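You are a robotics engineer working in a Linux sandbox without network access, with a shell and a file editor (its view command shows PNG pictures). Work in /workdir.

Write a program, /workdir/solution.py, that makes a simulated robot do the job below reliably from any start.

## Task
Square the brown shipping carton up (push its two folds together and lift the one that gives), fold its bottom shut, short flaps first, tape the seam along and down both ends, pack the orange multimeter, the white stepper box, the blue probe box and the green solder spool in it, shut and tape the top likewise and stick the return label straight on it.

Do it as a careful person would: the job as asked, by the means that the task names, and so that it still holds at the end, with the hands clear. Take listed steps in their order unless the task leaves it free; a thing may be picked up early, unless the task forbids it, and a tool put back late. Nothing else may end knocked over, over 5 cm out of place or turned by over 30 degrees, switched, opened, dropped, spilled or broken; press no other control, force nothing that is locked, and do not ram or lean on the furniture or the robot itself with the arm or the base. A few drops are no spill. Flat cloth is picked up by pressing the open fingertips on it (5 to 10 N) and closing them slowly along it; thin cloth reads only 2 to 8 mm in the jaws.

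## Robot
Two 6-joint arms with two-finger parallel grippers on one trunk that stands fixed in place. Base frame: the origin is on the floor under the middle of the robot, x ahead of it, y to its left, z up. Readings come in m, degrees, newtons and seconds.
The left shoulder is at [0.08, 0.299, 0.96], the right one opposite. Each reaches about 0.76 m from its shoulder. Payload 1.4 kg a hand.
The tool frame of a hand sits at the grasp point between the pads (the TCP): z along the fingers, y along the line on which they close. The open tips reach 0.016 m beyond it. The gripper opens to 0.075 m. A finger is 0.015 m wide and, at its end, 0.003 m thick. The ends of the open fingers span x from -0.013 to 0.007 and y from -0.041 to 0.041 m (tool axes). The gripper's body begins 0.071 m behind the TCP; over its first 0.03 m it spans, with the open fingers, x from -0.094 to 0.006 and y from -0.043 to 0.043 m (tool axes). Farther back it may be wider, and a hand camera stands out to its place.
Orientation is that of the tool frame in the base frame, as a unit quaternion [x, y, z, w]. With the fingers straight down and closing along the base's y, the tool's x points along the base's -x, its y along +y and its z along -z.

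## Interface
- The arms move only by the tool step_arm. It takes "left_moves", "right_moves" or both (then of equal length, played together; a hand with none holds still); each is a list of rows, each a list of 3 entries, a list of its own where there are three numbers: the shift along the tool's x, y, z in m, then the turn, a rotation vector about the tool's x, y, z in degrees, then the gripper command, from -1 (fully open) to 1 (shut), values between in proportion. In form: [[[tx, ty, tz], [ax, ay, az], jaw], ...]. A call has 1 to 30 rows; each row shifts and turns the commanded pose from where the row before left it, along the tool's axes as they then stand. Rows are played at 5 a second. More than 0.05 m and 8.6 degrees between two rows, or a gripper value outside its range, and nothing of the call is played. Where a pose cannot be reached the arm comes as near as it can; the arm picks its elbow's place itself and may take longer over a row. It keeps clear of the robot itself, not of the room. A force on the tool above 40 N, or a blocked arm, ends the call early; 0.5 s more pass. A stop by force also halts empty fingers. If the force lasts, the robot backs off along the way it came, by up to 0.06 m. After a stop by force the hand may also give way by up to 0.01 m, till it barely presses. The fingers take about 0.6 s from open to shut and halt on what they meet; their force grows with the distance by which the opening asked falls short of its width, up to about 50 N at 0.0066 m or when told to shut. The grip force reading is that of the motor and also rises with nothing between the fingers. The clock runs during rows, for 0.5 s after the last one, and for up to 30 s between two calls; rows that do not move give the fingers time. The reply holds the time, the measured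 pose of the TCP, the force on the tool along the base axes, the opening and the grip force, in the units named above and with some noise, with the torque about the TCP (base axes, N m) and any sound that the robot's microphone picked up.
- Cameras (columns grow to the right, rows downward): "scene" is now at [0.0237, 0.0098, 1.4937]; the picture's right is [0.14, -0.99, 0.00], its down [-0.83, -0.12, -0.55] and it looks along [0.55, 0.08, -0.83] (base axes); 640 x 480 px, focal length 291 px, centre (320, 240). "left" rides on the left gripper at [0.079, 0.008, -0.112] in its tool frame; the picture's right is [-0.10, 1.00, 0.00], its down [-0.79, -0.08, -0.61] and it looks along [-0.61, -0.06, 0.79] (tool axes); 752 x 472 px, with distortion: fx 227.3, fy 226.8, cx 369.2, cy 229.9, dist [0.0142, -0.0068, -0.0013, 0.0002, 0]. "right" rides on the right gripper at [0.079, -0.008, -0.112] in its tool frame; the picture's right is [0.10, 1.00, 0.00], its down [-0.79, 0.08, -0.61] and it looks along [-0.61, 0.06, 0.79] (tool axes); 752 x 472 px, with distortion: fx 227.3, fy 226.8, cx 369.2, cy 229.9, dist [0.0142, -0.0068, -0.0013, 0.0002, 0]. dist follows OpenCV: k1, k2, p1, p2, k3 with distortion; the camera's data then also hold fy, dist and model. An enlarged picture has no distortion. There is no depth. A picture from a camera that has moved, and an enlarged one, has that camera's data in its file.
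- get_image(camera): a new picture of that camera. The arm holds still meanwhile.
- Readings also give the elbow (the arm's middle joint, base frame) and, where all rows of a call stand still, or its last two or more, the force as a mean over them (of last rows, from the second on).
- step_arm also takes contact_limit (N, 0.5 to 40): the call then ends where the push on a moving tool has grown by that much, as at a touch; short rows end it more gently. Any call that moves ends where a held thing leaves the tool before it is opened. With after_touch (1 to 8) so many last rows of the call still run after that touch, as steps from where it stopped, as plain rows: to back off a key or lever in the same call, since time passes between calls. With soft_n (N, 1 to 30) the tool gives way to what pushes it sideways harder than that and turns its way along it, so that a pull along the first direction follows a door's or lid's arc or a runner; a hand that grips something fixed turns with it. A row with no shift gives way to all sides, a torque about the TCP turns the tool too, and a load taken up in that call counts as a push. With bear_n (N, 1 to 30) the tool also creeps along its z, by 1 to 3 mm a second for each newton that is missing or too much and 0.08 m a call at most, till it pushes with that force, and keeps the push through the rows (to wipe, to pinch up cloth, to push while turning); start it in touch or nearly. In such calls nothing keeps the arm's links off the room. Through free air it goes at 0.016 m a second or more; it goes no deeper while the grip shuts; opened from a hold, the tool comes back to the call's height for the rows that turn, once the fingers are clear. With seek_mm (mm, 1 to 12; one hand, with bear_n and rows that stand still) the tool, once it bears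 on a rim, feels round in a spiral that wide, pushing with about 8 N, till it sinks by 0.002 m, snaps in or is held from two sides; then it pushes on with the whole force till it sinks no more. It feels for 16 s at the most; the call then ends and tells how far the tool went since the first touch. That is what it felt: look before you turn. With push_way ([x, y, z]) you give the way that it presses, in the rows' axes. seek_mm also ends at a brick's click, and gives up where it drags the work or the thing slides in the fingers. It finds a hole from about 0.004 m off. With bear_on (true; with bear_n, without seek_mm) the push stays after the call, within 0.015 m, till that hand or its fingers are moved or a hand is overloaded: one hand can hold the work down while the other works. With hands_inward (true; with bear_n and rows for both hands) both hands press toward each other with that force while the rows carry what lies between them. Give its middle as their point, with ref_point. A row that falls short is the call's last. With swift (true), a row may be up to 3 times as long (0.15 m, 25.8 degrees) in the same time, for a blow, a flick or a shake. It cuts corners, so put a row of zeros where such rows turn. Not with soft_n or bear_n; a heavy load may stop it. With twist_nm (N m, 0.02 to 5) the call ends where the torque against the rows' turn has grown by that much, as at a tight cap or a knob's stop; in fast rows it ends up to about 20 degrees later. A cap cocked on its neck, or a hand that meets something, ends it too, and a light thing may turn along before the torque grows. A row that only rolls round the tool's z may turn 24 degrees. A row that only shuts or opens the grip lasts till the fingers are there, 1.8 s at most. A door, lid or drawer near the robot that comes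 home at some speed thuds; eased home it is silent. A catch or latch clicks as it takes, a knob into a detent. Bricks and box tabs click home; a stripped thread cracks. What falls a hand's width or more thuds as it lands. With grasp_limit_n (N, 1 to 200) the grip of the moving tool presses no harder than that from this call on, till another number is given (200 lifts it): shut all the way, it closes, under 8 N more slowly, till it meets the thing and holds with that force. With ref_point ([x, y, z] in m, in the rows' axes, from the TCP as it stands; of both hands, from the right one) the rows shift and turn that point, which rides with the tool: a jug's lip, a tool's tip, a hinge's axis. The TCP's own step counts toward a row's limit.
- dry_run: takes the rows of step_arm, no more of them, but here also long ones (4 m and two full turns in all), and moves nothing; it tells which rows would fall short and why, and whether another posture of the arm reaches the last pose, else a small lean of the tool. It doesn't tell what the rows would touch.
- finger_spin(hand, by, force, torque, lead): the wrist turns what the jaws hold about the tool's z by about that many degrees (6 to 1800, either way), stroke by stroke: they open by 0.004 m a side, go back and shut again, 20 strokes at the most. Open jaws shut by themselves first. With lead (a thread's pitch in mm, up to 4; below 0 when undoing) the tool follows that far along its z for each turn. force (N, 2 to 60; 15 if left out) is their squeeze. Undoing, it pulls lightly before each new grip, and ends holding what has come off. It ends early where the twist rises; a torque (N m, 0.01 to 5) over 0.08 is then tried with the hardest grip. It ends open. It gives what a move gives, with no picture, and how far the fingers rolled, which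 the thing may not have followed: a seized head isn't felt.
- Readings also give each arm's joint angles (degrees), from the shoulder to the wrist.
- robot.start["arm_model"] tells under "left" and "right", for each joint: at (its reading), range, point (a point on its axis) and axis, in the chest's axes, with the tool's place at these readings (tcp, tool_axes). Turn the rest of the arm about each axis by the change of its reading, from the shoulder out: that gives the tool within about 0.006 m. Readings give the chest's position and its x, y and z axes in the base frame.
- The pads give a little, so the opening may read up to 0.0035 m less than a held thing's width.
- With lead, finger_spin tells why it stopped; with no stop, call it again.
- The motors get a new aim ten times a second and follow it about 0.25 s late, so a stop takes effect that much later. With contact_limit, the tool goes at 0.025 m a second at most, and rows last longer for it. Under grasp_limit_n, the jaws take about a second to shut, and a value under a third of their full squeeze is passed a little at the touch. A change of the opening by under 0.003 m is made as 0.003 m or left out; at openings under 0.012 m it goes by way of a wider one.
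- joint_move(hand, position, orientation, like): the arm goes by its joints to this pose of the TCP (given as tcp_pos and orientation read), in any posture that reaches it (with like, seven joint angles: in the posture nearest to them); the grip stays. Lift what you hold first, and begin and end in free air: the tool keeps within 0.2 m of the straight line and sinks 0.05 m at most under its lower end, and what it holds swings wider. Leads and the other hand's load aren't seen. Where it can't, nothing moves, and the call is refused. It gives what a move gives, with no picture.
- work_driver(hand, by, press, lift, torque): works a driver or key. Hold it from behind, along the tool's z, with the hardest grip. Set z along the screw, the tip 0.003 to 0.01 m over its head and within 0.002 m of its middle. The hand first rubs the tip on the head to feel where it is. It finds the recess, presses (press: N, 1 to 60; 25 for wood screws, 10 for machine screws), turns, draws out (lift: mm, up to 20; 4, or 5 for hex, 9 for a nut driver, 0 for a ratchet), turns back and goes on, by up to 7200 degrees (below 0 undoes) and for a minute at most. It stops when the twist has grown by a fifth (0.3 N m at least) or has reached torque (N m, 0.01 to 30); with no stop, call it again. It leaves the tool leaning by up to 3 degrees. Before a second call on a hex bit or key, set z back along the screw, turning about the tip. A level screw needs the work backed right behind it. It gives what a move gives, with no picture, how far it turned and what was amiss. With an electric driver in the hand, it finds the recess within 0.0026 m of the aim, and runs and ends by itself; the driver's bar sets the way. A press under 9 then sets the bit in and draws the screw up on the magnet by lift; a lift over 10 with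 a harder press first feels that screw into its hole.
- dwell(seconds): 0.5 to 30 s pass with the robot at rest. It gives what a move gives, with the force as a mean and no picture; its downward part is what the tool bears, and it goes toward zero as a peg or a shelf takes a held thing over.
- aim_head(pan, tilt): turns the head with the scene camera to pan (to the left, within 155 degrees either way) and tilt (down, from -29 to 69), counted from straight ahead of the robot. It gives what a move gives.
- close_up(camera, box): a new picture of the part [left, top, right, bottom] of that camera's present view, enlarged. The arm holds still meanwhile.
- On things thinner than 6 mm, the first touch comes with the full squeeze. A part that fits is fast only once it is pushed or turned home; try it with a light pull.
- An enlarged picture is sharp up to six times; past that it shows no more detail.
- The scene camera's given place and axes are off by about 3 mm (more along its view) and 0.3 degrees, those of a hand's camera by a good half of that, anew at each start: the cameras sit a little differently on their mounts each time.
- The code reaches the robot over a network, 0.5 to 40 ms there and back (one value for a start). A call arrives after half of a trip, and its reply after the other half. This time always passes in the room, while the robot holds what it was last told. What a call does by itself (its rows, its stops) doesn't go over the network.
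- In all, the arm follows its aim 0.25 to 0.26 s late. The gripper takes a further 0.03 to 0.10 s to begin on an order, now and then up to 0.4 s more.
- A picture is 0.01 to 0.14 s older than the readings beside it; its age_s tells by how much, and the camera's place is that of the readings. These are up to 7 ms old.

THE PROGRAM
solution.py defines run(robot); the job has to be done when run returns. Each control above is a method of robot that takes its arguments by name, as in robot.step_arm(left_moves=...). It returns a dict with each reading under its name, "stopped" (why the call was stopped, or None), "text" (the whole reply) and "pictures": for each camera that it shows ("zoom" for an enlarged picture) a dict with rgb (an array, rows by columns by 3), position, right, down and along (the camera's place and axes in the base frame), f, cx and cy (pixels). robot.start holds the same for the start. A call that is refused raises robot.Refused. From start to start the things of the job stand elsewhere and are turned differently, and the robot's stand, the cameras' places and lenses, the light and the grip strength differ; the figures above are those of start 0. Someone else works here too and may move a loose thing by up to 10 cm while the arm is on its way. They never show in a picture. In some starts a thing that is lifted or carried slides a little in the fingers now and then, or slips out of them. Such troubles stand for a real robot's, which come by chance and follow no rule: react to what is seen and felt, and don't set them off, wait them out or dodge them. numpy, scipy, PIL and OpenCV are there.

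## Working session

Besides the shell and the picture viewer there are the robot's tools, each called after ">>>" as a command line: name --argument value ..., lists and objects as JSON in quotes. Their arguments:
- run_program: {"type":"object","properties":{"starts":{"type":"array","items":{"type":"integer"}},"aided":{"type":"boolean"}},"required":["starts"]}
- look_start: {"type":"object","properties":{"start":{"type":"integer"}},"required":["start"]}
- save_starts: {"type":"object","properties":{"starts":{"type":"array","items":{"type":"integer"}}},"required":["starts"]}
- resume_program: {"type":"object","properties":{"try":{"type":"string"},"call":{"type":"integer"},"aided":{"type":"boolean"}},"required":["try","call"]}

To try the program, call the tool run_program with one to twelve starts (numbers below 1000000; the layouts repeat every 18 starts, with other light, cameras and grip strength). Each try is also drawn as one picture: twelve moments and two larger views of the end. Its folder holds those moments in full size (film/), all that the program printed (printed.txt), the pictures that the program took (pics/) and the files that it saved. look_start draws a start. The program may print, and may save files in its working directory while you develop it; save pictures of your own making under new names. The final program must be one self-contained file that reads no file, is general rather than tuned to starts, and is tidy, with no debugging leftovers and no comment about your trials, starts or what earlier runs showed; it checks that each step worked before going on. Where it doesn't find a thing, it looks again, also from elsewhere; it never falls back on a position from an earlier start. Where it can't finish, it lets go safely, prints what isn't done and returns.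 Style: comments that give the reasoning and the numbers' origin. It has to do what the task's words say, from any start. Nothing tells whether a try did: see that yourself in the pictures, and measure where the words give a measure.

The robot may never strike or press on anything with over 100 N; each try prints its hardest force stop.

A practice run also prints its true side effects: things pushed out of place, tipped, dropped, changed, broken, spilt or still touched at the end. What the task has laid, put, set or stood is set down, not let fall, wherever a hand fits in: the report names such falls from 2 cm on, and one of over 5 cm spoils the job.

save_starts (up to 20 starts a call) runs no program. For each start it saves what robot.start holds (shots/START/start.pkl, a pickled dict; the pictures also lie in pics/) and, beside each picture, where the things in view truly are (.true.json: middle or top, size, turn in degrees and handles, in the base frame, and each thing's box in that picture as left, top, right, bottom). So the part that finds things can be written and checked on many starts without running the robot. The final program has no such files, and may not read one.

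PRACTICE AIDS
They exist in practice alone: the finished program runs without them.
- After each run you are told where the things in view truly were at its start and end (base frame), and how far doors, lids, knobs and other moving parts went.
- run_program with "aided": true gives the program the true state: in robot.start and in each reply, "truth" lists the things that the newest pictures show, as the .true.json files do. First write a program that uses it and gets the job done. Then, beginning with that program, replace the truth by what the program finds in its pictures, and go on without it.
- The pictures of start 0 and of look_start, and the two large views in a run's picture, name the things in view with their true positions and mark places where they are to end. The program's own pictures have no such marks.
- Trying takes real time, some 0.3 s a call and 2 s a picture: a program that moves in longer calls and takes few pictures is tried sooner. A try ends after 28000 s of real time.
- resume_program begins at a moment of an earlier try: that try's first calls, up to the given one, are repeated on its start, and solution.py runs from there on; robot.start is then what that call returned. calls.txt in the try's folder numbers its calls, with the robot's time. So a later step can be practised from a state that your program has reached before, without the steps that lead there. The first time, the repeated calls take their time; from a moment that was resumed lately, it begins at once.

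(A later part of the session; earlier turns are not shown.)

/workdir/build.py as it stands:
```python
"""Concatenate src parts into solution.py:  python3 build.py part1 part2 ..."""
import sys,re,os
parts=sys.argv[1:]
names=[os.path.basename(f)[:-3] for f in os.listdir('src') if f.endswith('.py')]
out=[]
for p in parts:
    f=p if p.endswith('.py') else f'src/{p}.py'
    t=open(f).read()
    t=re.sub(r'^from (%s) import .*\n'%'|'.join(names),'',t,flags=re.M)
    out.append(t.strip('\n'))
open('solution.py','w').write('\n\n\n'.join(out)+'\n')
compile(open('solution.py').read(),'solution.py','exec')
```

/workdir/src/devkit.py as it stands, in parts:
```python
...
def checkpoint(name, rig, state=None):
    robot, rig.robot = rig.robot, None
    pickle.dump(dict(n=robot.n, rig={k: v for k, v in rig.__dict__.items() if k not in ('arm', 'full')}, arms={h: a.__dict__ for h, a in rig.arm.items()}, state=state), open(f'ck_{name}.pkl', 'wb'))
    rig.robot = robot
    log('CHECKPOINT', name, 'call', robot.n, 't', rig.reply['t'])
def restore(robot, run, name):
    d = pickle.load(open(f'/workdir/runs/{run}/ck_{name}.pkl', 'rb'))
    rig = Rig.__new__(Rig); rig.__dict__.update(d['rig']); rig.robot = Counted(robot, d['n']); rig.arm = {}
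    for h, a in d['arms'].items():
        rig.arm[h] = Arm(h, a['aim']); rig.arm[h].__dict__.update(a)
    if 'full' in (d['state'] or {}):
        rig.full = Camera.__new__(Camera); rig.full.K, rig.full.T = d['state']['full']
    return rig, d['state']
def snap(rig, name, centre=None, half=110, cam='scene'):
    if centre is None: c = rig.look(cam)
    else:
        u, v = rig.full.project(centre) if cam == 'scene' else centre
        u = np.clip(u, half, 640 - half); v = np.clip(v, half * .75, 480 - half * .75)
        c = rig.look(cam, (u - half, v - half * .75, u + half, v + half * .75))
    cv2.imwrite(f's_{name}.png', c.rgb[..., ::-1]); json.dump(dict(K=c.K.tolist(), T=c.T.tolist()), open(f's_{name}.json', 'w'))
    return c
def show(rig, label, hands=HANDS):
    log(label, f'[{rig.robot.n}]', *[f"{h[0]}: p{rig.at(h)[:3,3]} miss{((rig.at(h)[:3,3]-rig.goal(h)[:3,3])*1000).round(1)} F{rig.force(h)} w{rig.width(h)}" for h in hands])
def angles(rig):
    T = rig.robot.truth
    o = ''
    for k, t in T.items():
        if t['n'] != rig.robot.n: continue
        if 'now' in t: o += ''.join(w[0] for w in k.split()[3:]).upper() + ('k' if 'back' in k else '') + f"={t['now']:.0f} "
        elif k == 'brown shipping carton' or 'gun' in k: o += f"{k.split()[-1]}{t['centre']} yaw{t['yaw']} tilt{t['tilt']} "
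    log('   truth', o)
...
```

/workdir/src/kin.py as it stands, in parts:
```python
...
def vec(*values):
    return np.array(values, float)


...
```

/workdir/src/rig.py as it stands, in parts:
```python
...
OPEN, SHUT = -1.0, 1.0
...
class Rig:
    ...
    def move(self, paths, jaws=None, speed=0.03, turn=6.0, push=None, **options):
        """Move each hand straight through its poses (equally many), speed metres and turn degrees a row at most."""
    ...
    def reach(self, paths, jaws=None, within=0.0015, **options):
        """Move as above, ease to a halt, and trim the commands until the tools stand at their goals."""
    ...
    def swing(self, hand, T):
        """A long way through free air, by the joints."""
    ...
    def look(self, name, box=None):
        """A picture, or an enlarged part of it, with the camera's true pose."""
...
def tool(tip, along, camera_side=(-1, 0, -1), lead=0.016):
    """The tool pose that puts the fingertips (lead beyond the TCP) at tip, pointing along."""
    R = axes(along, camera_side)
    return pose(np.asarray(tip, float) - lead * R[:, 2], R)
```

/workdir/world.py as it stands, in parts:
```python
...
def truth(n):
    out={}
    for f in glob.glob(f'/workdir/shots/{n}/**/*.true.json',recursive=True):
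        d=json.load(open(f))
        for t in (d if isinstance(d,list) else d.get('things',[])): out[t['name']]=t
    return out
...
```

```bash
cd /workdir; cat src/kin.py src/rig.py
```

```text
import numpy as np
import cv2
from scipy.optimize import least_squares
from scipy.spatial.transform import Rotation

UP = np.array([0.0, 0.0, 1.0])
SIDE = {"left": 1.0, "right": -1.0}


def vec(*values):
    return np.array(values, float)


def unit(v):
    return np.asarray(v, float) / np.linalg.norm(v)


def rot(axis, degrees):
    return Rotation.from_rotvec(unit(axis) * np.radians(degrees)).as_matrix()


def rotvec(R):
    return np.degrees(Rotation.from_matrix(R).as_rotvec())


def wrap(angle, period=360.0):
    return (angle + period / 2) % period - period / 2


def pose(p=(0, 0, 0), R=None):
    T = np.eye(4)
    T[:3, 3] = p
    if R is not None:
        T[:3, :3] = R
    return T


def inv(T):
    return pose(-T[:3, :3].T @ T[:3, 3], T[:3, :3].T)


def apply(T, points):
    return np.asarray(points, float) @ T[:3, :3].T + T[:3, 3]


def axes(z, x):
    """Tool axes with the fingers along z and the camera's side (+x) as near to x as may be."""
    z = unit(z)
    x = unit(np.asarray(x, float) - z * (z @ np.asarray(x, float)))
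    return np.column_stack([x, np.cross(z, x), z])


def blend(A, B, s):
    turn = Rotation.from_matrix(A[:3, :3].T @ B[:3, :3]).as_rotvec()
    return pose(A[:3, 3] + s * (B[:3, 3] - A[:3, 3]), A[:3, :3] @ Rotation.from_rotvec(turn * s).as_matrix())


# Link lengths and joint ranges, read from robot.start["arm_model"] (the same for both arms).
UPPER_ARM, FOREARM, FOREARM_RISE, WRIST_LINK, HAND, HAND_OFFSET = 0.264, 0.245, 0.060, 0.074, 0.1663, 0.044
SHOULDER_Z, YAW_AXIS_X, YAW_AXIS_Y, SHOULDER_AHEAD = 0.96, 0.06, 0.30, 0.02
JOINT_LOW = vec(-148, -88, 2, -88, 2, -118)
JOINT_HIGH = vec(173, 118, 175, 88, 178, 118)


def links(hand, q):
    """Frames of the six joints (each after its turn) and of the tool, for joint angles q."""
    s = SIDE[hand]
    steps = [((YAW_AXIS_X, s * YAW_AXIS_Y, SHOULDER_Z), (0, 0, -s), q[0]),
             ((SHOULDER_AHEAD, 0, 0), (0, 1, 0), q[1]),
             ((0, 0, UPPER_ARM), (0, 1, 0), q[2] - 90),
             ((FOREARM, 0, FOREARM_RISE), (0, 1, 0), q[3]),
             ((WRIST_LINK, 0, 0), (0, 0, s), q[4] - 90),
             ((0, 0, 0), (-s, 0, 0), q[5])]
    T, frames = np.eye(4), []
    for offset, axis, angle in steps:
        T = T @ pose(offset, rot(axis, angle))
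        frames.append(T)
    frames.append(T @ pose((HAND, 0, -HAND_OFFSET), axes((1, 0, 0), (0, 0, -1))))
    return frames


def solve_joints(hand, T):
    """Joint angles (elbow up) for a tool pose, and their least distance from a limit in degrees."""
    s = SIDE[hand]
    R = T[:3, :3]
    wrist = apply(T, (-HAND_OFFSET, 0, -HAND)) - vec(YAW_AXIS_X, s * YAW_AXIS_Y, SHOULDER_Z)
    yaw = np.degrees(np.arctan2(wrist[1], wrist[0]))
    back = rot(UP, -yaw)
    z = back @ R[:, 2]
    pitch = np.degrees(np.arctan2(-z[2], z[0]))
    pitch += 360 * (pitch < -120)
    swing = np.degrees(np.arcsin(np.clip(z[1], -1, 1)))
    x = (rot((0, 1, 0), pitch) @ rot(UP, swing)).T @ back @ R[:, 0]
    roll = np.degrees(np.arctan2(x[1], -x[2]))
    ahead = np.hypot(*wrist[:2]) - SHOULDER_AHEAD - WRIST_LINK * np.cos(np.radians(pitch))
    above = wrist[2] + WRIST_LINK * np.sin(np.radians(pitch))
    fore, reach = np.hypot(FOREARM, FOREARM_RISE), np.hypot(ahead, above)
    cos_elbow = (reach ** 2 - UPPER_ARM ** 2 - fore ** 2) / (2 * UPPER_ARM * fore)
    bend = np.arccos(np.clip(cos_elbow, -1, 1))
    q2 = np.degrees(np.arctan2(ahead, above) - np.arctan2(fore * np.sin(bend), UPPER_ARM + fore * np.cos(bend)))
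    q3 = np.degrees(bend + np.arctan2(FOREARM_RISE, FOREARM))
    q = vec(-s * yaw, q2, q3, pitch - q2 - q3 + 90, 90 + s * swing, -s * roll)
    stretch = np.degrees(bend) - 15 if cos_elbow < 1 else -15 - 1000 * (reach - UPPER_ARM - fore)
    return q, min(np.min(q - JOINT_LOW), np.min(JOINT_HIGH - q), stretch)


def joint_torques(hand, q, point, force):
    """The torque at each joint (N m) that makes the tool exert a force at a point given in the tool frame."""
    frames, s = links(hand, q), SIDE[hand]
    at = apply(frames[-1], point)
    own_axes = ((0, 0, -s), (0, 1, 0), (0, 1, 0), (0, 1, 0), (0, 0, s), (-s, 0, 0))
    return np.array([(T[:3, :3] @ axis) @ np.cross(at - T[:3, 3], force) for T, axis in zip(frames, own_axes)])
from kin import *

HANDS = ("left", "right")
OPEN, SHUT = -1.0, 1.0
MAX_OPENING = 0.075
TABLE = 0.74

# Joint friction leaves each motor this many degrees short of its command; the gears' play loses a little more.
DEAD_BAND = vec(0.5, 1.5, 1.0, 1.35, 0.9, 0.8)
SAG = vec(0, -0.25, -0.2, 0, 0, 0)
STIFFNESS = np.radians(vec(80, 80, 80, 10, 10, 10))  # N m per degree
TIP = vec(0, 0, 0.016)
PLAY = vec(0.2, 0.07, 0.03, 0.05, 0.08, 0.06)


def jaw_for(width):
    return float(np.clip(1 - 2 * width / MAX_OPENING, -1, 1))


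class Failed(Exception):
    """A step that cannot be finished."""


class Camera:
    """A picture with its pinhole model (the lens distortion is taken out)."""

    def __init__(self, picture):
        self.rgb = np.ascontiguousarray(picture["rgb"])
        self.K = np.array([[picture["f"], 0, picture["cx"] - 0.5], [0, picture.get("fy", picture["f"]), picture["cy"] - 0.5], [0, 0, 1.0]])
        if picture.get("dist") is not None and np.any(picture["dist"]):
            self.rgb = cv2.undistort(self.rgb, self.K, np.asarray(picture["dist"], float))
        R = np.column_stack([picture["right"], picture["down"], picture["along"]])
        self.T = pose(picture["position"], Rotation.from_matrix(R).as_matrix())

    def project(self, points):
        c = apply(inv(self.T), points) @ self.K.T
        return c[..., :2] / np.maximum(c[..., 2:], 1e-6)

    def own_rays(self, pixels):
        pixels = np.asarray(pixels, float)
        rays = np.concatenate([pixels, np.ones(pixels.shape[:-1] + (1,))], -1) @ np.linalg.inv(self.K).T
        return rays / np.linalg.norm(rays, axis=-1, keepdims=True)

    def rays(self, pixels):
        return self.own_rays(pixels) @ self.T[:3, :3].T

    def on_plane(self, pixels, point, normal=UP):
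        rays = self.rays(pixels)
        return self.T[:3, 3] + rays * (((np.asarray(point) - self.T[:3, 3]) @ normal) / (rays @ normal))[..., None]

    def at_height(self, pixels, z):
        return self.on_plane(pixels, (0, 0, z))


def small_pose(x):
    """A pose from a shift (m) and a rotation vector (degrees)."""
    return pose(x[:3], Rotation.from_rotvec(np.radians(x[3:6])).as_matrix())


class Arm:
    """One arm: its errors (found by calibrate) and what it was last told."""

    def __init__(self, hand, aim):
        self.hand = hand
        self.zero, self.base, self.mount = np.zeros(6), np.zeros(3), np.eye(4)
        self.aim, self.goal, self.jaw = aim, aim, OPEN
        self.heading, self.trim = np.zeros(6), np.zeros(6)
        self.push, self.push_at, self.weight, self.weight_at, self.bend = np.zeros(3), TIP, 0.0, TIP, np.zeros(6)

    def true_pose(self, q, heading):
        return pose(self.base) @ links(self.hand, q + self.zero - PLAY * heading)[-1]

    def joints_for(self, T):
        return solve_joints(self.hand, pose(-self.base) @ T)[0] - self.zero

    def margin(self, T):
        """Degrees that the tightest joint has to spare at this true pose."""
        q, spare = solve_joints(self.hand, pose(-self.base) @ T)
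        q = q - self.zero
        return min(spare + 6, np.min(q - JOINT_LOW), np.min(JOINT_HIGH - q))

    def command_for(self, T, push):
        """The pose to command so that the tool comes to rest at T: each joint is led by its dead band."""
        q = self.joints_for(T)
        change = q - self.joints_for(self.goal)
        self.heading = np.clip(self.heading + change / 0.15, -1, 1)
        self.trim = self.trim * np.exp(-np.abs(change).max() / 30)
        self.goal, self.push = T, push
        torque = joint_torques(self.hand, q, self.push_at, self.push) + joint_torques(self.hand, q, self.weight_at, self.weight * UP)
        self.bend = torque / STIFFNESS
        q = q + (DEAD_BAND + PLAY) * self.heading + SAG + self.bend + self.trim
        return links(self.hand, np.clip(q, JOINT_LOW + 0.5, JOINT_HIGH - 0.5))[-1]


class Rig:
    """The robot, moved and read in true base-frame poses."""

    def __init__(self, robot):
        self.robot, self.reply = robot, robot.start
        self.arm = {h: Arm(h, self.read(h)) for h in HANDS}
        self.head_mount = np.eye(4)

    def read(self, hand):
        return pose(self.reply[hand + "_tcp_pos"], Rotation.from_quat(self.reply[hand + "_orientation"]).as_matrix())

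    def joints(self, hand):
        return np.array(self.reply[hand + "_joint angles"])[[0, 1, 3, 4, 5, 6]]

    def lag(self, hand):
        return solve_joints(hand, self.arm[hand].aim)[0] - self.joints(hand)

    def at(self, hand):
        """Where the tool truly is."""
        q = solve_joints(hand, self.read(hand))[0]
        return self.arm[hand].true_pose((q + self.joints(hand)) / 2, np.tanh(2 * self.lag(hand) / DEAD_BAND))

    def goal(self, hand):
        return self.arm[hand].goal

    def force(self, hand):
        return np.array(self.reply.get(hand + "_mean force", self.reply[hand + "_wrist_force"]))

    def width(self, hand):
        return self.reply[hand + "_width"]

    def move(self, paths, jaws=None, speed=0.03, turn=6.0, push=None, **options):
        """Move each hand straight through its poses (equally many), speed metres and turn degrees a row at most."""
        paths = {h: [p] if np.ndim(p) == 2 else list(p) for h, p in paths.items()}
        for h, jaw in (jaws or {}).items():
            self.arm[h].jaw = jaw
        fine = self.subdivide({h: [self.goal(h)] + paths[h] for h in paths}, speed, turn)
        aims = {}
        for h in paths:
            arm = self.arm[h]
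            pushes = np.linspace(arm.push, (push or {}).get(h, arm.push), len(fine[h]) + 1)[1:]
            aims[h] = [arm.aim] + [arm.command_for(T, force) for T, force in zip(fine[h], pushes)]
        rows = self.subdivide(aims, 0.049, 8.4)
        for first in range(0, len(next(iter(rows.values()))), 30):
            moves = {}
            for h in rows:
                arm = self.arm[h]
                moves[h + "_moves"] = []
                for T in rows[h][first:first + 30]:
                    step, arm.aim = inv(arm.aim) @ T, T
                    moves[h + "_moves"].append([step[:3, 3].tolist(), rotvec(step[:3, :3]).tolist(), arm.jaw])
            self.reply = self.robot.step_arm(**moves, **options)
            if self.reply["stopped"]:
                for h in rows:
                    self.restart(h)
                return False
        return True

    @staticmethod
    def subdivide(paths, speed, turn):
        fine = {h: [] for h in paths}
        for k in range(1, len(next(iter(paths.values())))):
            gaps = [inv(path[k - 1]) @ path[k] for path in paths.values()]
            count = max(max(np.linalg.norm(g[:3, 3]) / speed, np.linalg.norm(rotvec(g[:3, :3])) / turn) for g in gaps)
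            count = max(1, int(np.ceil(count - 1e-6)))
            for h, path in paths.items():
                fine[h] += [blend(path[k - 1], path[k], (i + 1) / count) for i in range(count)]
        return fine

    def restart(self, hand):
        """After a stop the robot goes on from where the tool stands."""
        arm = self.arm[hand]
        arm.aim = self.read(hand)
        arm.goal, arm.heading, arm.trim, arm.push = self.at(hand), np.zeros(6), np.zeros(6), np.zeros(3)

    def reach(self, paths, jaws=None, within=0.0015, **options):
        """Move as above, ease to a halt, and trim the commands until the tools stand at their goals."""
        paths = {h: [self.goal(h)] + ([p] if np.ndim(p) == 2 else list(p)) for h, p in paths.items()}
        length = max(max(np.linalg.norm(p[-1][:3, 3] - p[-2][:3, 3]) for p in paths.values()), 1e-6)
        ease = [1 - left / length for left in (0.025, 0.01, 0.003) if left < 0.8 * length] + [1, 1]
        if not self.move({h: p[1:-1] + [blend(p[-2], p[-1], s) for s in ease] for h, p in paths.items()}, jaws, **options):
            return False
        return self.settle(*paths, within=within)

    def settle(self, *hands, within=0.0015, tries=3):
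        for _ in range(tries):
            off = [h for h in hands if np.linalg.norm(self.at(h)[:3, 3] - self.goal(h)[:3, 3]) > within]
            if not off:
                break
            for h in off:
                arm = self.arm[h]
                miss = arm.joints_for(arm.goal) - arm.joints_for(self.at(h))
                # A joint that has to go on gets its miss added; one that has to turn back first crosses its dead band.
                lag, far = self.lag(h) - SAG - arm.bend, np.abs(miss) > 0.1
                onward = lag * np.sign(miss) > 0.6 * DEAD_BAND
                change = np.where(far, np.where(onward, miss, miss + 0.9 * DEAD_BAND * np.sign(miss) - lag), 0)
                heading = np.where(far, np.sign(miss), arm.heading)
                arm.trim = np.clip(arm.trim + change - (DEAD_BAND + PLAY) * (heading - arm.heading), -3, 3)
                arm.heading = heading
            if not self.move({h: [self.goal(h)] * 3 for h in off}):
                return False
        return True

    def swing(self, hand, T):
        """A long way through free air, by the joints."""
        arm = self.arm[hand]
        arm.trim = np.zeros(6)
        aim = arm.command_for(T, np.zeros(3))
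        self.reply = self.robot.joint_move(hand=hand, position=aim[:3, 3].tolist(), orientation=Rotation.from_matrix(aim[:3, :3]).as_quat().tolist(),
                                           like=np.insert(arm.joints_for(T), 2, 0.0).tolist())
        arm.aim = aim
        if self.reply["stopped"]:
            self.restart(hand)

    def grip(self, hand, jaw, **options):
        self.move({hand: [self.goal(hand)] * 3}, {hand: jaw}, **options)
        return self.width(hand)

    def look(self, name, box=None):
        """A picture, or an enlarged part of it, with the camera's true pose."""
        if box is None:
            cam = Camera(self.robot.get_image(camera=name)["pictures"][name])
        else:
            cam = Camera(self.robot.close_up(camera=name, box=[int(round(v)) for v in box])["pictures"]["zoom"])
        if name == "scene":
            cam.T = cam.T @ self.head_mount
        else:
            cam.T = self.at(name) @ inv(self.read(name)) @ cam.T @ self.arm[name].mount
        return cam


def tool(tip, along, camera_side=(-1, 0, -1), lead=0.016):
    """The tool pose that puts the fingertips (lead beyond the TCP) at tip, pointing along."""
    R = axes(along, camera_side)
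    return pose(np.asarray(tip, float) - lead * R[:, 2], R)
```

```bash
cd /workdir; cat src/devkit.py src/calib.py src/body.py exp/sqlib.py exp/e8.py exp/gunlib.py; sed -n '/^def run/,$p' runs/019_start0/solution.py; cat runs/019_start0/log.txt
```

```text
from rig import *
import pickle, os, json, time
np.set_printoptions(precision=4, suppress=True, linewidth=170)
LOG = []
def log(*a):
    with open('log.txt', 'a') as f:
        print(*[np.round(x, 4) if isinstance(x, (float, np.floating)) else x for x in a], file=f)
class Counted:
    def __init__(self, robot, n=0):
        self._r, self.n, self.start, self.Refused, self.truth = robot, n, robot.start, robot.Refused, {}
        self._note(robot.start)
    def _note(self, r):
        for t in r.get('truth', []) or []: self.truth[t['name']] = dict(t, n=self.n)
    def __getattr__(self, name):
        f = getattr(self._r, name)
        def call(**kw):
            self.n += 1
            r = f(**kw); self._note(r)
            if r.get('stopped'): log('  STOPPED call', self.n, name, r['stopped'])
            t = r.get('text', '')
            for line in t.split('\n'):
                if any(w in line.lower() for w in ('sound', 'short', 'heard', 'left the')) and name != 'dry_run': log('  NOTE call', self.n, line[:300])
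            return r
        return call
def checkpoint(name, rig, state=None):
    robot, rig.robot = rig.robot, None
    pickle.dump(dict(n=robot.n, rig={k: v for k, v in rig.__dict__.items() if k not in ('arm', 'full')}, arms={h: a.__dict__ for h, a in rig.arm.items()}, state=state), open(f'ck_{name}.pkl', 'wb'))
    rig.robot = robot
    log('CHECKPOINT', name, 'call', robot.n, 't', rig.reply['t'])
def restore(robot, run, name):
    d = pickle.load(open(f'/workdir/runs/{run}/ck_{name}.pkl', 'rb'))
    rig = Rig.__new__(Rig); rig.__dict__.update(d['rig']); rig.robot = Counted(robot, d['n']); rig.arm = {}
    for h, a in d['arms'].items():
        rig.arm[h] = Arm(h, a['aim']); rig.arm[h].__dict__.update(a)
    if 'full' in (d['state'] or {}):
        rig.full = Camera.__new__(Camera); rig.full.K, rig.full.T = d['state']['full']
    return rig, d['state']
def snap(rig, name, centre=None, half=110, cam='scene'):
    if centre is None: c = rig.look(cam)
    else:
        u, v = rig.full.project(centre) if cam == 'scene' else centre
        u = np.clip(u, half, 640 - half); v = np.clip(v, half * .75, 480 - half * .75)
        c = rig.look(cam, (u - half, v - half * .75, u + half, v + half * .75))
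    cv2.imwrite(f's_{name}.png', c.rgb[..., ::-1]); json.dump(dict(K=c.K.tolist(), T=c.T.tolist()), open(f's_{name}.json', 'w'))
    return c
def show(rig, label, hands=HANDS):
    log(label, f'[{rig.robot.n}]', *[f"{h[0]}: p{rig.at(h)[:3,3]} miss{((rig.at(h)[:3,3]-rig.goal(h)[:3,3])*1000).round(1)} F{rig.force(h)} w{rig.width(h)}" for h in hands])
def angles(rig):
    T = rig.robot.truth
    o = ''
    for k, t in T.items():
        if t['n'] != rig.robot.n: continue
        if 'now' in t: o += ''.join(w[0] for w in k.split()[3:]).upper() + ('k' if 'back' in k else '') + f"={t['now']:.0f} "
        elif k == 'brown shipping carton' or 'gun' in k: o += f"{k.split()[-1]}{t['centre']} yaw{t['yaw']} tilt{t['tilt']} "
    log('   truth', o)
def rec(rig, hands=HANDS):
    with open('rec.pkl', 'ab') as f:
        for h in hands:
            pickle.dump(dict(h=h, aim=rig.arm[h].aim, q=rig.joints(h), read=rig.read(h), F=rig.force(h), M=np.array(rig.reply[h + '_ft_torque']), mean=h + '_mean force' in rig.reply), f)
def hsnap(rig, name, hand, point, half=60):
    """close-up of a world point with a hand camera"""
    c = rig.look(hand); u, v = c.project(point)
    u = np.clip(u, half, 752 - half); v = np.clip(v, half * .628, 472 - half * .628)
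    c = rig.look(hand, (u - half, v - half * .628, u + half, v + half * .628))
    cv2.imwrite(f's_{name}.png', c.rgb[..., ::-1]); json.dump(dict(K=c.K.tolist(), T=c.T.tolist()), open(f's_{name}.json', 'w'))
    return c
from rig import *


def parked(hand):
    return pose((0.24, SIDE[hand] * 0.56, 1.06), axes((0.3, SIDE[hand] * 0.3, -1), (-1, 0, 0)))


# Left-hand poses (mirrored for the right) for the self-calibration: place of the TCP, point it aims at, roll.
# They spread each joint over the range that the job uses, and stay over 0.15 m above the table.
SURVEY = [((0.36, 0.38, 0.98), (0.55, 0.15, 0.74), -30), ((0.42, 0.28, 0.91), (0.48, 0.20, 0.74), 20),
          ((0.46, 0.22, 0.93), (0.50, -0.15, 0.80), -70), ((0.30, 0.22, 0.92), (0.62, 0.10, 0.76), 0),
          ((0.44, 0.08, 0.90), (0.48, 0.05, 0.74), -15), ((0.36, 0.05, 1.03), (0.60, 0.15, 0.76), 60),
          ((0.36, -0.06, 0.93), (0.52, -0.12, 0.74), 10), ((0.45, 0.0, 0.98), (0.62, -0.20, 0.80), -60),
          ((0.28, 0.12, 0.92), (0.48, 0.0, 0.74), 85), ((0.44, 0.16, 1.04), (0.72, 0.05, 0.88), 15)]
# The gripper's own outline in its camera's picture.
OWN_GRIPPER = np.array([[150, 472], [160, 290], [275, 170], [335, 170], [335, 300], [405, 300], [405, 170], [465, 170], [585, 290], [595, 472]])


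def features(cam, on_hand):
    grey = cv2.cvtColor(cam.rgb, cv2.COLOR_RGB2GRAY)
    mask = np.ones(grey.shape, np.uint8)
    if on_hand:
        cv2.fillPoly(mask, [OWN_GRIPPER], 0)
    else:
        grey = cv2.GaussianBlur(grey, (0, 0), 0.8)
    keys, descriptors = cv2.SIFT_create(1500, 3, 0.015, 10, 1.6, True).detectAndCompute(grey, mask)
    if len(keys) < 20:
        return None
    return cam.own_rays([k.pt for k in keys]), np.sqrt(descriptors / descriptors.sum(1, keepdims=True))


def match_features(found, first_hand):
    """Pairs of rays (picture, picture, ray, ray) that show the same point."""
    pairs = []
    for j in range(first_hand, len(found)):
        for i in range(j):
            if found[i] is None or found[j] is None:
                continue
            (rays_i, looks_i), (rays_j, looks_j) = found[i], found[j]
            distance = 2 - 2 * looks_i @ looks_j.T
            two = np.partition(distance, 1, axis=1)
            clear = np.flatnonzero(two[:, 0] < 0.6 * two[:, 1])
            if len(clear) < 12:
                continue
            a, b = rays_i[clear], rays_j[distance[clear].argmin(1)]
            good = cv2.findEssentialMat(a[:, :2] / a[:, 2:], b[:, :2] / b[:, 2:], np.eye(3), cv2.RANSAC, 0.999, 0.004)[1]
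            if good is not None and good.sum() >= 12:
                good = good[:, 0] > 0
                pairs.append((np.full(good.sum(), i), np.full(good.sum(), j), a[good], b[good]))
    if not pairs:
        raise Failed("the cameras show too little to calibrate the arms")
    return [np.concatenate(column) for column in zip(*pairs)]


def survey(rig):
    """Hand-camera pictures from many postures, each with its joint readings."""
    shots = []
    for hand in HANDS:
        mirror = vec(1, SIDE[hand], 1)
        for place, target, roll in SURVEY:
            place, target = mirror * place, mirror * target
            rig.swing(hand, pose(place, axes(target - place, (-1, 0, -1)) @ rot(UP, roll * SIDE[hand])))
            rig.reply = rig.robot.dwell(seconds=0.5)
            cam = Camera(rig.robot.get_image(camera=hand)["pictures"][hand])
            q = (rig.joints(hand) + solve_joints(hand, rig.read(hand))[0]) / 2
            shots.append(dict(hand=hand, cam=cam, q=q, heading=np.tanh(2 * rig.lag(hand) / DEAD_BAND), seat=inv(rig.read(hand)) @ cam.T))
        rig.swing(hand, parked(hand))
    return shots


def calibrate(rig, tiles, shots):
    """Fit each arm's joint zeros, base shift and camera mount so that matched rays of all cameras meet."""
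    i, j, a, b = match_features([features(c, False) for c in tiles] + [features(s["cam"], True) for s in shots], len(tiles))
    # Spread of each unknown: the wrist joints err by degrees, the mounts as the robot's description says.
    one_arm = [1, 1, 1, 3, 3, 3] + [0.015] * 3 + [0.0017] * 3 + [0.18] * 3
    spread = np.array(one_arm * 2 + [0.003] * 3 + [0.3] * 3)
    head_poses = [c.T for c in tiles]

    def cameras(x):
        x = x * spread
        for k, hand in enumerate(HANDS):
            arm, own = rig.arm[hand], x[15 * k:15 * k + 15]
            arm.zero, arm.base, arm.mount = own[:6], own[6:9], small_pose(own[9:])
        rig.head_mount = small_pose(x[30:])
        return np.array([T @ rig.head_mount for T in head_poses]
                        + [rig.arm[s["hand"]].true_pose(s["q"], s["heading"]) @ s["seat"] @ rig.arm[s["hand"]].mount for s in shots])

    def misses(x):
        T = cameras(x)
        ray_a, ray_b = np.einsum("nij,nj->ni", T[i, :3, :3], a), np.einsum("nij,nj->ni", T[j, :3, :3], b)
        between = T[j, :3, 3] - T[i, :3, 3]
        plane_a, plane_b = np.cross(between, ray_a), np.cross(between, ray_b)
        return 227 * (plane_a * ray_b).sum(1) / np.sqrt((plane_a ** 2).sum(1) + (plane_b ** 2).sum(1))

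    x = np.zeros(len(spread))
    for reach in (20, 8, 3, 1.5, 1, 0.7, 0.7):
        miss = misses(x)
        slope = np.array([(misses(x + 1e-3 * e) - miss) / 1e-3 for e in np.eye(len(x))]).T
        step = np.zeros(len(x))
        for _ in range(5):
            weight = 1 / (1 + ((miss + slope @ step) / reach) ** 2)
            step = -np.linalg.solve((slope.T * weight) @ slope + np.eye(len(x)), slope.T @ (weight * miss) + x)
        x += step
    error = np.median(np.abs(misses(x)))
    for cam, T in zip(tiles + [s["cam"] for s in shots], cameras(x)):
        cam.T = T
    for hand in HANDS:
        rig.arm[hand].goal = rig.at(hand)
    return error, len(i)
from rig import *

# One finger's outline in the tool frame, measured in side views of the hand: x, z and the thickness there.
FINGER = np.array([(0.005, 0.016, 0.003), (-0.008, 0.016, 0.003), (-0.03, -0.008, 0.008), (-0.06, -0.04, 0.018), (-0.095, -0.056, 0.022),
                   (-0.095, -0.071, 0.022), (0.005, -0.071, 0.022), (0.005, -0.053, 0.022), (0.005, -0.005, 0.007), (0.005, 0.016, 0.003)])


def beads(points, radius, gap):
    """Balls (x, y, z, radius) strung along a line of points."""
    points = np.asarray(points, float)
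    centres = np.vstack([np.linspace(a, b, 2 + int(np.linalg.norm(b - a) / gap)) for a, b in zip(points, points[1:])])
    return np.column_stack([centres, np.full(len(centres), radius)])


def hand_balls(hand, width):
    """The gripper as balls in the tool frame: fingers, plate, motor and camera."""
    parts = []
    for side in (1, -1):
        for out in (0, 1):
            parts.append(beads([(x, side * (width / 2 + out * thick), z) for x, z, thick in FINGER], 0.0, 0.012))
    parts.append(beads([(-0.087, -0.036, -0.079), (-0.002, -0.036, -0.079), (-0.002, 0.036, -0.079), (-0.087, 0.036, -0.079), (-0.087, -0.036, -0.079)], 0.008, 0.012))
    parts.append(beads([(-0.044, 0, -0.1), (-0.044, 0, -0.175)], 0.033, 0.02))
    parts.append(beads([(-0.07, 0, -0.098), (-0.082, 0, -0.098)], 0.018, 0.02))
    parts.append(beads([(-0.01, 0, -0.124), (0.07, 0.008 * SIDE[hand], -0.124)], 0.005, 0.012))
    parts.append([(0.081, 0.008 * SIDE[hand], -0.121, 0.016)])
    return np.vstack(parts)


def arm_balls(hand, T, width):
    """The whole arm as balls in the base frame, with the tool at T."""
    frames = links(hand, solve_joints(hand, T)[0])
    own = hand_balls(hand, width)
    own[:, :3] = apply(T, own[:, :3])
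    wrist_motor = apply(frames[3], [(WRIST_LINK, 0, 0.04), (WRIST_LINK, 0, 0.07)])
    elbow, wrist = frames[2][:3, 3], frames[3][:3, 3]
    return np.vstack([own, beads(wrist_motor, 0.036, 0.03), beads([apply(frames[2], (0.04, 0, FOREARM_RISE)), wrist], 0.04, 0.03),
                      beads([frames[1][:3, 3], elbow], 0.045, 0.04)])


class Block:
    """An obstacle: a box, or with rounding an upright cylinder."""

    def __init__(self, name, T, size, rounding=0.0):
        self.name, self.T, self.half, self.rounding = name, T, np.asarray(size, float) / 2, rounding

    def distance(self, balls):
        d = np.abs(apply(inv(self.T), balls[:, :3])) - self.half
        flat = d[:, :2] + self.rounding
        d = np.column_stack([np.linalg.norm(np.maximum(flat, 0), axis=1) + np.minimum(flat.max(1), 0) - self.rounding, d[:, 2]])
        return np.linalg.norm(np.maximum(d, 0), axis=1) + np.minimum(d.max(1), 0) - balls[:, 3]


def clearance(balls, blocks):
    return min((block.distance(balls).min() for block in blocks), default=1.0)
DOWN=axes((0,0,-1),(-1,0,0))
def finger(p,lean,tilt,own=(0,0,0.016),yaw=0):
    R=rot(UP,yaw)@rot((1,0,0),lean)@rot((0,1,0),-tilt)@DOWN
    return pose(np.asarray(p)-R@np.asarray(own),R)
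def run(robot):
    g,st=restore(robot,'008_start0','cal')
    Z=vec(0,0,0)
    g.swing('left',finger((0.482,0.25,0.85),-30,30));g.swing('right',finger((0.482,-0.15,0.85),30,30))
    for k,(ll,lr,w,z0) in enumerate(((30,21,0.05,0.741),(30,30,0.04,0.741),(30,39,0,0.741),(30,39,0,0.745),(20,39,0,0.741),(10,39,0,0.741),(30,30,0,0.741),(30,12,0.075,0.741))):
        g.look('scene');c=g.robot.truth['brown shipping carton']['centre'];dy=c[1]-0.125;x=c[0]-0.005
        L=lambda y,z: finger((x,y,z),-ll,30)
        own=(0,-w/2,0.016)
        R=lambda y,z: finger((x,y,z),lr,30,own)
        g.arm['right'].push_at=vec(*own)
        yl,yr=0.238+dy,-0.1335+dy+(0.004 if w else 0)
        g.reach({'left':L(yl+0.012,0.765),'right':R(yr-0.014,0.765)},{'left':SHUT,'right':jaw_for(w)})
        g.reach({'left':L(yl+0.012,0.743),'right':R(yr-0.014,z0+0.002)})
        g.move({'left':L(yl,0.739),'right':R(yr,z0)},speed=0.005)
        out=[]
        for F,z in ((6,0),(8,0.015),(11,0.015),(14,0.015),(16,0.015),(18,0.015),(20,0.015)):
            ok=g.move({'left':[L(yl,0.739)]*4,'right':[R(yr,z0+z)]*4},push={'left':vec(0,-F,-0.3*F),'right':vec(0,F,0)})
            g.look('scene');T=g.robot.truth
            a=T['brown shipping carton left wall']['now'];out.append((F,a,T['brown shipping carton']['tilt']))
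            if a>5 or not ok: break
        log((ll,lr,w,z0),out,'tips',apply(g.at('left'),TIP),apply(g.at('right'),own),g.width('right'))
        if k<2 or k==7: hsnap(g,f'{k}R','right',apply(g.at('right'),TIP),70)
        g.move({'left':[L(yl,0.739)]*5,'right':[R(yr,z0)]*5},push={'left':Z,'right':Z})
        g.move({'left':L(yl+0.015,0.76),'right':R(yr-0.015,0.75)});g.move({'right':R(yr-0.015,0.77)})
ROLLER=vec(0.229,-0.033,0)
COM=vec(0.11,0.01,0)
def grasp(tau,u,side,w=-0.005):
    t=np.radians(tau)
    return pose((u,0,w),axes((np.sin(t),0,-np.cos(t)),(side,0,0)))
def gun_at(p,d,psi):
    s,c=np.sin(np.radians(psi)),np.cos(np.radians(psi))
    u=-UP*c+d*s;v=-d*c-UP*s;R=np.column_stack([u,v,np.cross(u,v)])
    return pose(p-R@ROLLER,R)
def raised(T,h): return pose((0,0,h))@T
def take(g,G,gr,W):
    T=G@gr;a=g.arm['right']
    g.swing('right',raised(T,0.09));g.reach({'right':raised(T,0.04)},{'right':jaw_for(0.048)});g.reach({'right':T})
    g.grip('right',SHUT);g.grip('right',SHUT);show(g,'gripped',['right'])
    a.weight,a.weight_at=W,apply(inv(gr),COM)
    g.move({'right':raised(T,0.04)},speed=0.008)
def put(g,G,gr):
    T=G@gr;a=g.arm['right']
    g.reach({'right':raised(T,0.03)},speed=0.02);g.reach({'right':raised(T,0.002)},speed=0.008)
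    a.weight=0;g.move({'right':[T]*3})
    g.grip('right',jaw_for(0.048));g.move({'right':raised(T,0.09)})
def run(robot):
    g,st=restore(robot,'008_start0','cal')
    C=vec(0.47,0.05,0.80)
    dl=vec(0.5,-0.6,-1);dr=vec(0.6,0.8,-1)
    L=lambda y,z,d=dl: tool((0.482,y,z),d)
    R=lambda y,z,d=dr: tool((0.482,y,z),d)
    g.swing('left',L(0.252,0.85));g.swing('right',R(-0.152,0.85))
    g.reach({'left':L(0.252,0.765),'right':R(-0.152,0.765)},{'left':SHUT,'right':SHUT})
    Z=vec(0,0,0);yl,yr,z0=0.238,-0.131,0.742
    g.reach({'left':L(yl+0.012,0.743),'right':R(yr-0.012,z0,dr)});show(g,'down')
    g.move({'left':L(yl,0.739),'right':R(yr,z0,dr)},speed=0.005);show(g,'push')
    for F,z in ((6,0),(6,0.015),(9,0.015),(12,0.015),(15,0.015),(18,0.015),(21,0.015)):
        ok=g.move({'left':[L(yl,0.739)]*5,'right':[R(yr,z0+z,dr)]*5},push={'left':vec(0,-F,-0.3*F),'right':vec(0,F,0)})
        show(g,f'F{F} z{z}')
        g.look('scene');angles(g)
        if g.robot.truth['brown shipping carton left wall']['now']>5: break
    hsnap(g,f'0R','right',apply(g.at('right'),TIP),50)
    arc=lambda a,r=0.146: R(yr+0.146-r*np.cos(np.radians(a)),0.7405+r*np.sin(np.radians(a)))
    for a,F in ((12,10),(20,6),(30,4),(45,3),(60,2),(75,2),(90,2)):
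        g.move({'left':[L(yl,0.739)]*3,'right':[arc(a,0.146 if a<25 else 0.14)]*3},push={'left':vec(0,-F,-3),'right':vec(0,F,0)},speed=0.01)
        show(g,f'a{a}');g.look('scene');angles(g)
        if a in (30,90): snap(g,f'1_{a}',C,130)
    g.move({'right':[arc(80,0.14),arc(70,0.14),arc(60,0.14)]},push={'right':Z},speed=0.01);show(g,'back60');snap(g,f'2',C,130);angles(g)
    g.move({'right':[arc(45,0.15),arc(30,0.16)]},push={'right':Z},speed=0.01);show(g,'back30');snap(g,f'3',C,130);angles(g)
    g.robot.dwell(seconds=10);g.look('scene');angles(g)
down [79] l: p[0.4761 0.2563 0.756 ] miss[ 0.4 -1.3  0.4] F[ 0.03 -1.23 -3.37] w0.0 r: p[ 0.4761 -0.1507  0.7536] miss[0.9 1.3 0.3] F[-5.14  1.34  3.01] w0.0
push [80] l: p[0.4732 0.244  0.7516] miss[-2.5 -1.6  0. ] F[-0.8  2.7  4.3] w0.0 r: p[ 0.4757 -0.1491  0.7531] miss[ 0.5 -9.  -0.2] F[-7.4 -8.   8.1] w0.0
F6 z0 [81] l: p[0.4723 0.2424 0.7506] miss[-3.4 -3.2 -1. ] F[0.2 7.1 8. ] w0.0 r: p[ 0.4757 -0.1403  0.7539] miss[ 0.5 -0.2  0.6] F[-6.1 -8.3  4.6] w0.0
   truth carton[0.486, 0.125, 0.742] yaw-90.0 tilt0 LW=2 LBF=0 LTF=0 FBF=0 FTF=0 BWk=178 BBFk=0 BTFk=0 gun[0.511, -0.261, 0.769] yaw10.0 tilt0 
F6 z0.015 [83] l: p[0.4725 0.2423 0.7507] miss[-3.2 -3.2 -1. ] F[-0.32  7.17  8.68] w0.0 r: p[ 0.4763 -0.1397  0.7674] miss[ 1.1  0.3 -0.9] F[ 1.11 -6.46 -5.26] w0.0
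   truth carton[0.486, 0.125, 0.746] yaw-90.0 tilt2 LW=2 LBF=0 LTF=0 FBF=0 FTF=0 BWk=178 BBFk=0 BTFk=0 gun[0.511, -0.261, 0.769] yaw10.0 tilt0 
F9 z0.015 [85] l: p[0.4724 0.2411 0.7506] miss[-3.2 -4.4 -1. ] F[-0.7 10.2  8.4] w0.0 r: p[ 0.4749 -0.1389  0.7672] miss[-0.3  1.1 -1.1] F[ 0.5 -8.5 -4.2] w0.0
   truth carton[0.486, 0.125, 0.746] yaw-90.0 tilt2 LW=2 LBF=0 LTF=0 FBF=0 FTF=0 BWk=178 BBFk=0 BTFk=0 gun[0.511, -0.261, 0.769] yaw10.0 tilt0 
F12 z0.015 [87] l: p[0.4724 0.2402 0.7507] miss[-3.3 -5.4 -0.9] F[-1.2 13.4 10.2] w0.0 r: p[ 0.4744 -0.1379  0.7678] miss[-0.9  2.2 -0.5] F[ -1.8 -10.5  -5.7] w0.0
   truth carton[0.486, 0.125, 0.746] yaw-90.0 tilt2 LW=2 LBF=0 LTF=0 FBF=0 FTF=0 BWk=178 BBFk=0 BTFk=0 gun[0.511, -0.261, 0.769] yaw10.0 tilt0 
F15 z0.015 [89] l: p[0.4718 0.2387 0.7503] miss[-3.9 -6.9 -1.3] F[-1.5 13.7  9.2] w0.0 r: p[ 0.474  -0.1369  0.768 ] miss[-1.2  3.2 -0.3] F[ -0.6 -13.8  -4.1] w0.0
   truth carton[0.486, 0.125, 0.745] yaw-90.0 tilt2 LW=3 LBF=0 LTF=0 FBF=0 FTF=0 BWk=177 BBFk=0 BTFk=0 gun[0.511, -0.261, 0.769] yaw10.0 tilt0 
F18 z0.015 [91] l: p[0.4719 0.2375 0.7502] miss[-3.8 -8.  -1.4] F[-1.7 17.7 10.2] w0.0 r: p[ 0.4739 -0.1352  0.7685] miss[-1.3  4.9  0.2] F[  0.3 -17.4  -5. ] w0.0
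   truth carton[0.486, 0.125, 0.742] yaw-90.0 tilt0 LW=7 LBF=0 LTF=0 FBF=0 BWk=173 BBFk=0 BTFk=0 gun[0.511, -0.261, 0.769] yaw10.0 tilt0 RBF=-0 
a12 [95] l: p[0.4728 0.2407 0.7508] miss[-2.9 -4.9 -0.8] F[-2.   9.8  7.2] w0.0 r: p[ 0.4768 -0.1353  0.7833] miss[1.6 1.5 1.2] F[ -1.1 -10.4  -4.5] w0.0
   truth carton[0.487, 0.125, 0.742] yaw-89.0 tilt0 LW=13 LBF=0 LTF=0 FBF=0 BWk=167 gun[0.511, -0.261, 0.769] yaw10.0 tilt0 RBF=-0 RW=13 RTF=-0 
a20 [97] l: p[0.4731 0.2428 0.7505] miss[-2.6 -2.8 -1.1] F[-2.9  6.4  7.8] w0.0 r: p[ 0.4764 -0.135   0.7999] miss[ 1.2 -3.7 -1.8] F[-1.5 -8.2 -3.8] w0.0
   truth carton[0.486, 0.125, 0.747] yaw-90.0 tilt3 LW=12 LBF=0 LTF=0 FBF=0 BWk=168 gun[0.511, -0.261, 0.769] yaw10.0 tilt0 RBF=-0 RW=12 RTF=-0 
a30 [99] l: p[0.4748 0.2443 0.7502] miss[-0.9 -1.2 -1.5] F[-0.3  4.5  9.1] w0.0 r: p[ 0.481  -0.1302  0.8182] miss[  5.7 -14.9  -3.6] F[-0.6 -9.  -4.3] w0.0
   truth carton[0.488, 0.126, 0.753] yaw-89.0 tilt6 LW=12 LBF=0 LTF=0 FBF=0 BWk=168 gun[0.511, -0.261, 0.769] yaw10.0 tilt0 RBF=-0 RW=12 RTF=-0 
a45 [102] l: p[0.4785 0.2489 0.7505] miss[ 2.8  3.3 -1.1] F[-0.4  5.4  8.7] w0.0 r: p[ 0.4864 -0.1175  0.8481] miss[ 11.2 -24.4  -2.7] F[-0.8 -9.8 -3.6] w0.0
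   truth carton[0.49, 0.132, 0.762] yaw-88.0 tilt11 LW=12 LBF=0 LTF=0 FBF=0 BWk=168 BBFk=0 RBF=-0 RW=12 RTF=-0 
a60 [104] l: p[0.4831 0.2563 0.7504] miss[ 7.4 10.8 -1.2] F[-2.1  6.5  8.6] w0.0 r: p[ 0.4968 -0.0973  0.875 ] miss[ 21.6 -33.2   2. ] F[-1.1 -9.8 -1.2] w0.0
   truth carton[0.493, 0.141, 0.772] yaw-86.0 tilt16 LW=14 LBF=0 LTF=0 FTF=0 BWk=166 BBFk=0 RBF=-0 RW=14 RTF=-0 
a75 [106] l: p[0.4834 0.2568 0.7505] miss[ 7.7 11.2 -1.1] F[-2.09  6.05  8.36] w0.0 r: p[ 0.4801 -0.0343  0.8872] miss[ 4.9 -4.   0.2] F[-8.11 -6.4  -0.19] w0.0
   truth carton[0.488, 0.137, 0.745] yaw-89.0 tilt2 LW=67 LBF=0 LTF=0 FTF=0 BWk=113 BBFk=0 RBF=-0 RW=67 RTF=-0 
a90 [108] l: p[0.4834 0.2568 0.7505] miss[ 7.7 11.2 -1.1] F[-2.06  5.73  8.23] w0.0 r: p[0.4769 0.0086 0.8966] miss[1.7 2.7 4.8] F[-8.47 -7.55 -0.1 ] w0.0
   truth carton[0.486, 0.14, 0.773] yaw-90.0 tilt17 LW=62 LBF=0 LTF=0 BWk=118 BBFk=0 BTFk=0 RBF=-0 RW=62 RTF=-0 
back60 [111] l: p[0.4834 0.2568 0.7505] miss[ 7.7 11.2 -1.1] F[-1.8  6.1  8.9] w0.0 r: p[ 0.4731 -0.0678  0.8679] miss[-2.1 -3.7 -5.2] F[ 7.2  3.8 -1.8] w0.0
   truth carton[0.485, 0.139, 0.761] yaw-91.0 tilt10 LW=40 LBF=0 LTF=0 FTF=0 BWk=140 BBFk=0 RBF=-0 RW=40 RTF=-0 
back30 [113] l: p[0.4834 0.2568 0.7505] miss[ 7.7 11.2 -1.1] F[-1.1  6.1  8.1] w0.0 r: p[ 0.474  -0.1337  0.8317] miss[-1.2 -1.1 -0.1] F[0.9 0.7 4. ] w0.0
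   truth carton[0.485, 0.138, 0.742] yaw-91.0 tilt0 LW=20 LBF=0 LTF=0 FTF=0 BWk=160 gun[0.511, -0.261, 0.769] yaw10.0 tilt0 RBF=-0 RW=20 RTF=-0 
   truth carton[0.485, 0.138, 0.742] yaw-91.0 tilt0 LW=20 LBF=0 LTF=0 FTF=0 BWk=160 gun[0.511, -0.261, 0.769] yaw10.0 tilt0 RBF=-0 RW=20 RTF=-0 
```

View /workdir/start0/pics/000_scene.png

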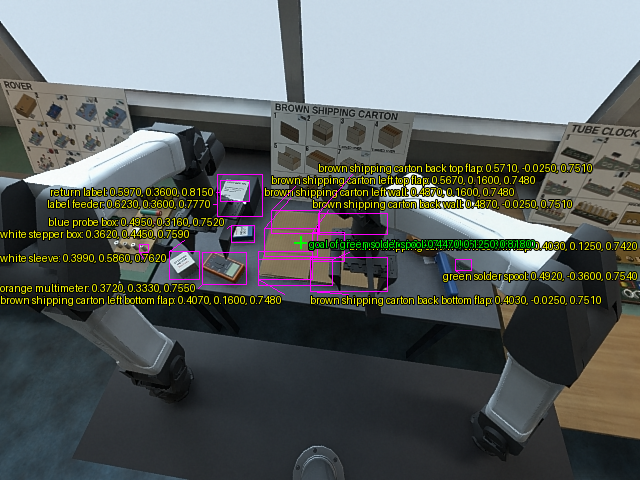

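```bash
cd /workdir; cat > exp/e13.py <<'EOF'
def run(robot):
    g,st=restore(robot,'008_start0','cal')
    Cc=vec(0.47,0.0,0.80)
    dl=vec(0.5,-0.6,-1);dr=vec(0.6,0.8,-1)
    L=lambda y,z,d=dl: tool((0.482,y,z),d)
    R=lambda y,z,d=dr: tool((0.482,y,z),d)
    g.swing('left',L(0.252,0.85));g.swing('right',R(-0.152,0.85))
    g.reach({'left':L(0.252,0.765),'right':R(-0.152,0.765)},{'left':SHUT,'right':SHUT})
    Z=vec(0,0,0);yl,yr,z0=0.238,-0.131,0.742
    g.reach({'left':L(yl+0.012,0.743),'right':R(yr-0.012,z0,dr)})
    g.move({'left':L(yl,0.739),'right':R(yr,z0,dr)},speed=0.005)
    for F,z in ((6,0),(6,0.015),(9,0.015),(12,0.015),(15,0.015),(18,0.015),(21,0.015)):
        ok=g.move({'left':[L(yl,0.739)]*5,'right':[R(yr,z0+z,dr)]*5},push={'left':vec(0,-F,-0.3*F),'right':vec(0,F,0)})
        g.look('scene')
        if g.robot.truth['brown shipping carton left wall']['now']>5: break
    angles(g)
    def stage(a,F,lean=0.6,r=0.146,left=True):
        s,c=np.sin(np.radians(a)),np.cos(np.radians(a))
        B=yr+0.146*max(c,0)
        p={'right':[R(B-r*c-0.003*s,0.7405+r*s)]*2}
        if left: p['left']=[L(B+0.223,0.741,vec(0.5,-lean,-1))]*2
        g.move(p,push={'left':vec(0,-F,-1),'right':vec(0,F*s if a>90 else F,F*c if a>90 else 0)},speed=0.01)
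        show(g,f'a{a}');g.look('scene');angles(g)
    for a,F in ((12,16),(20,11),(30,7),(45,5)): stage(a,F)
    stage(60,3,0.9,0.14);stage(75,2,1.4,0.135);snap(g,'1',Cc,130)
    stage(90,2,1.9,0.13);snap(g,'2',Cc,130)
    checkpoint('sq90',g,st)
    stage(105,2,1.9,0.125);stage(115,2,1.9,0.125);snap(g,'3',Cc,130)
    g.move({'left':[L(0.17,0.76,vec(0.5,-1.9,-1)),L(0.22,0.85,vec(0.5,-1.0,-1))]},push={'left':Z});g.look('scene');angles(g)
    for a in (125,135,145): stage(a,2,r=0.125,left=False)
    snap(g,'4',Cc,130)
    for a in (130,115,100,85,70): stage(a,0,r=0.125,left=False)
    snap(g,'5',Cc,130)
    g.robot.dwell(seconds=20);g.look('scene');angles(g)
    checkpoint('sq',g,st)
EOF
python3 build.py kin rig calib devkit exp/sqlib.py exp/e13.py
```

```text
(no output)
```

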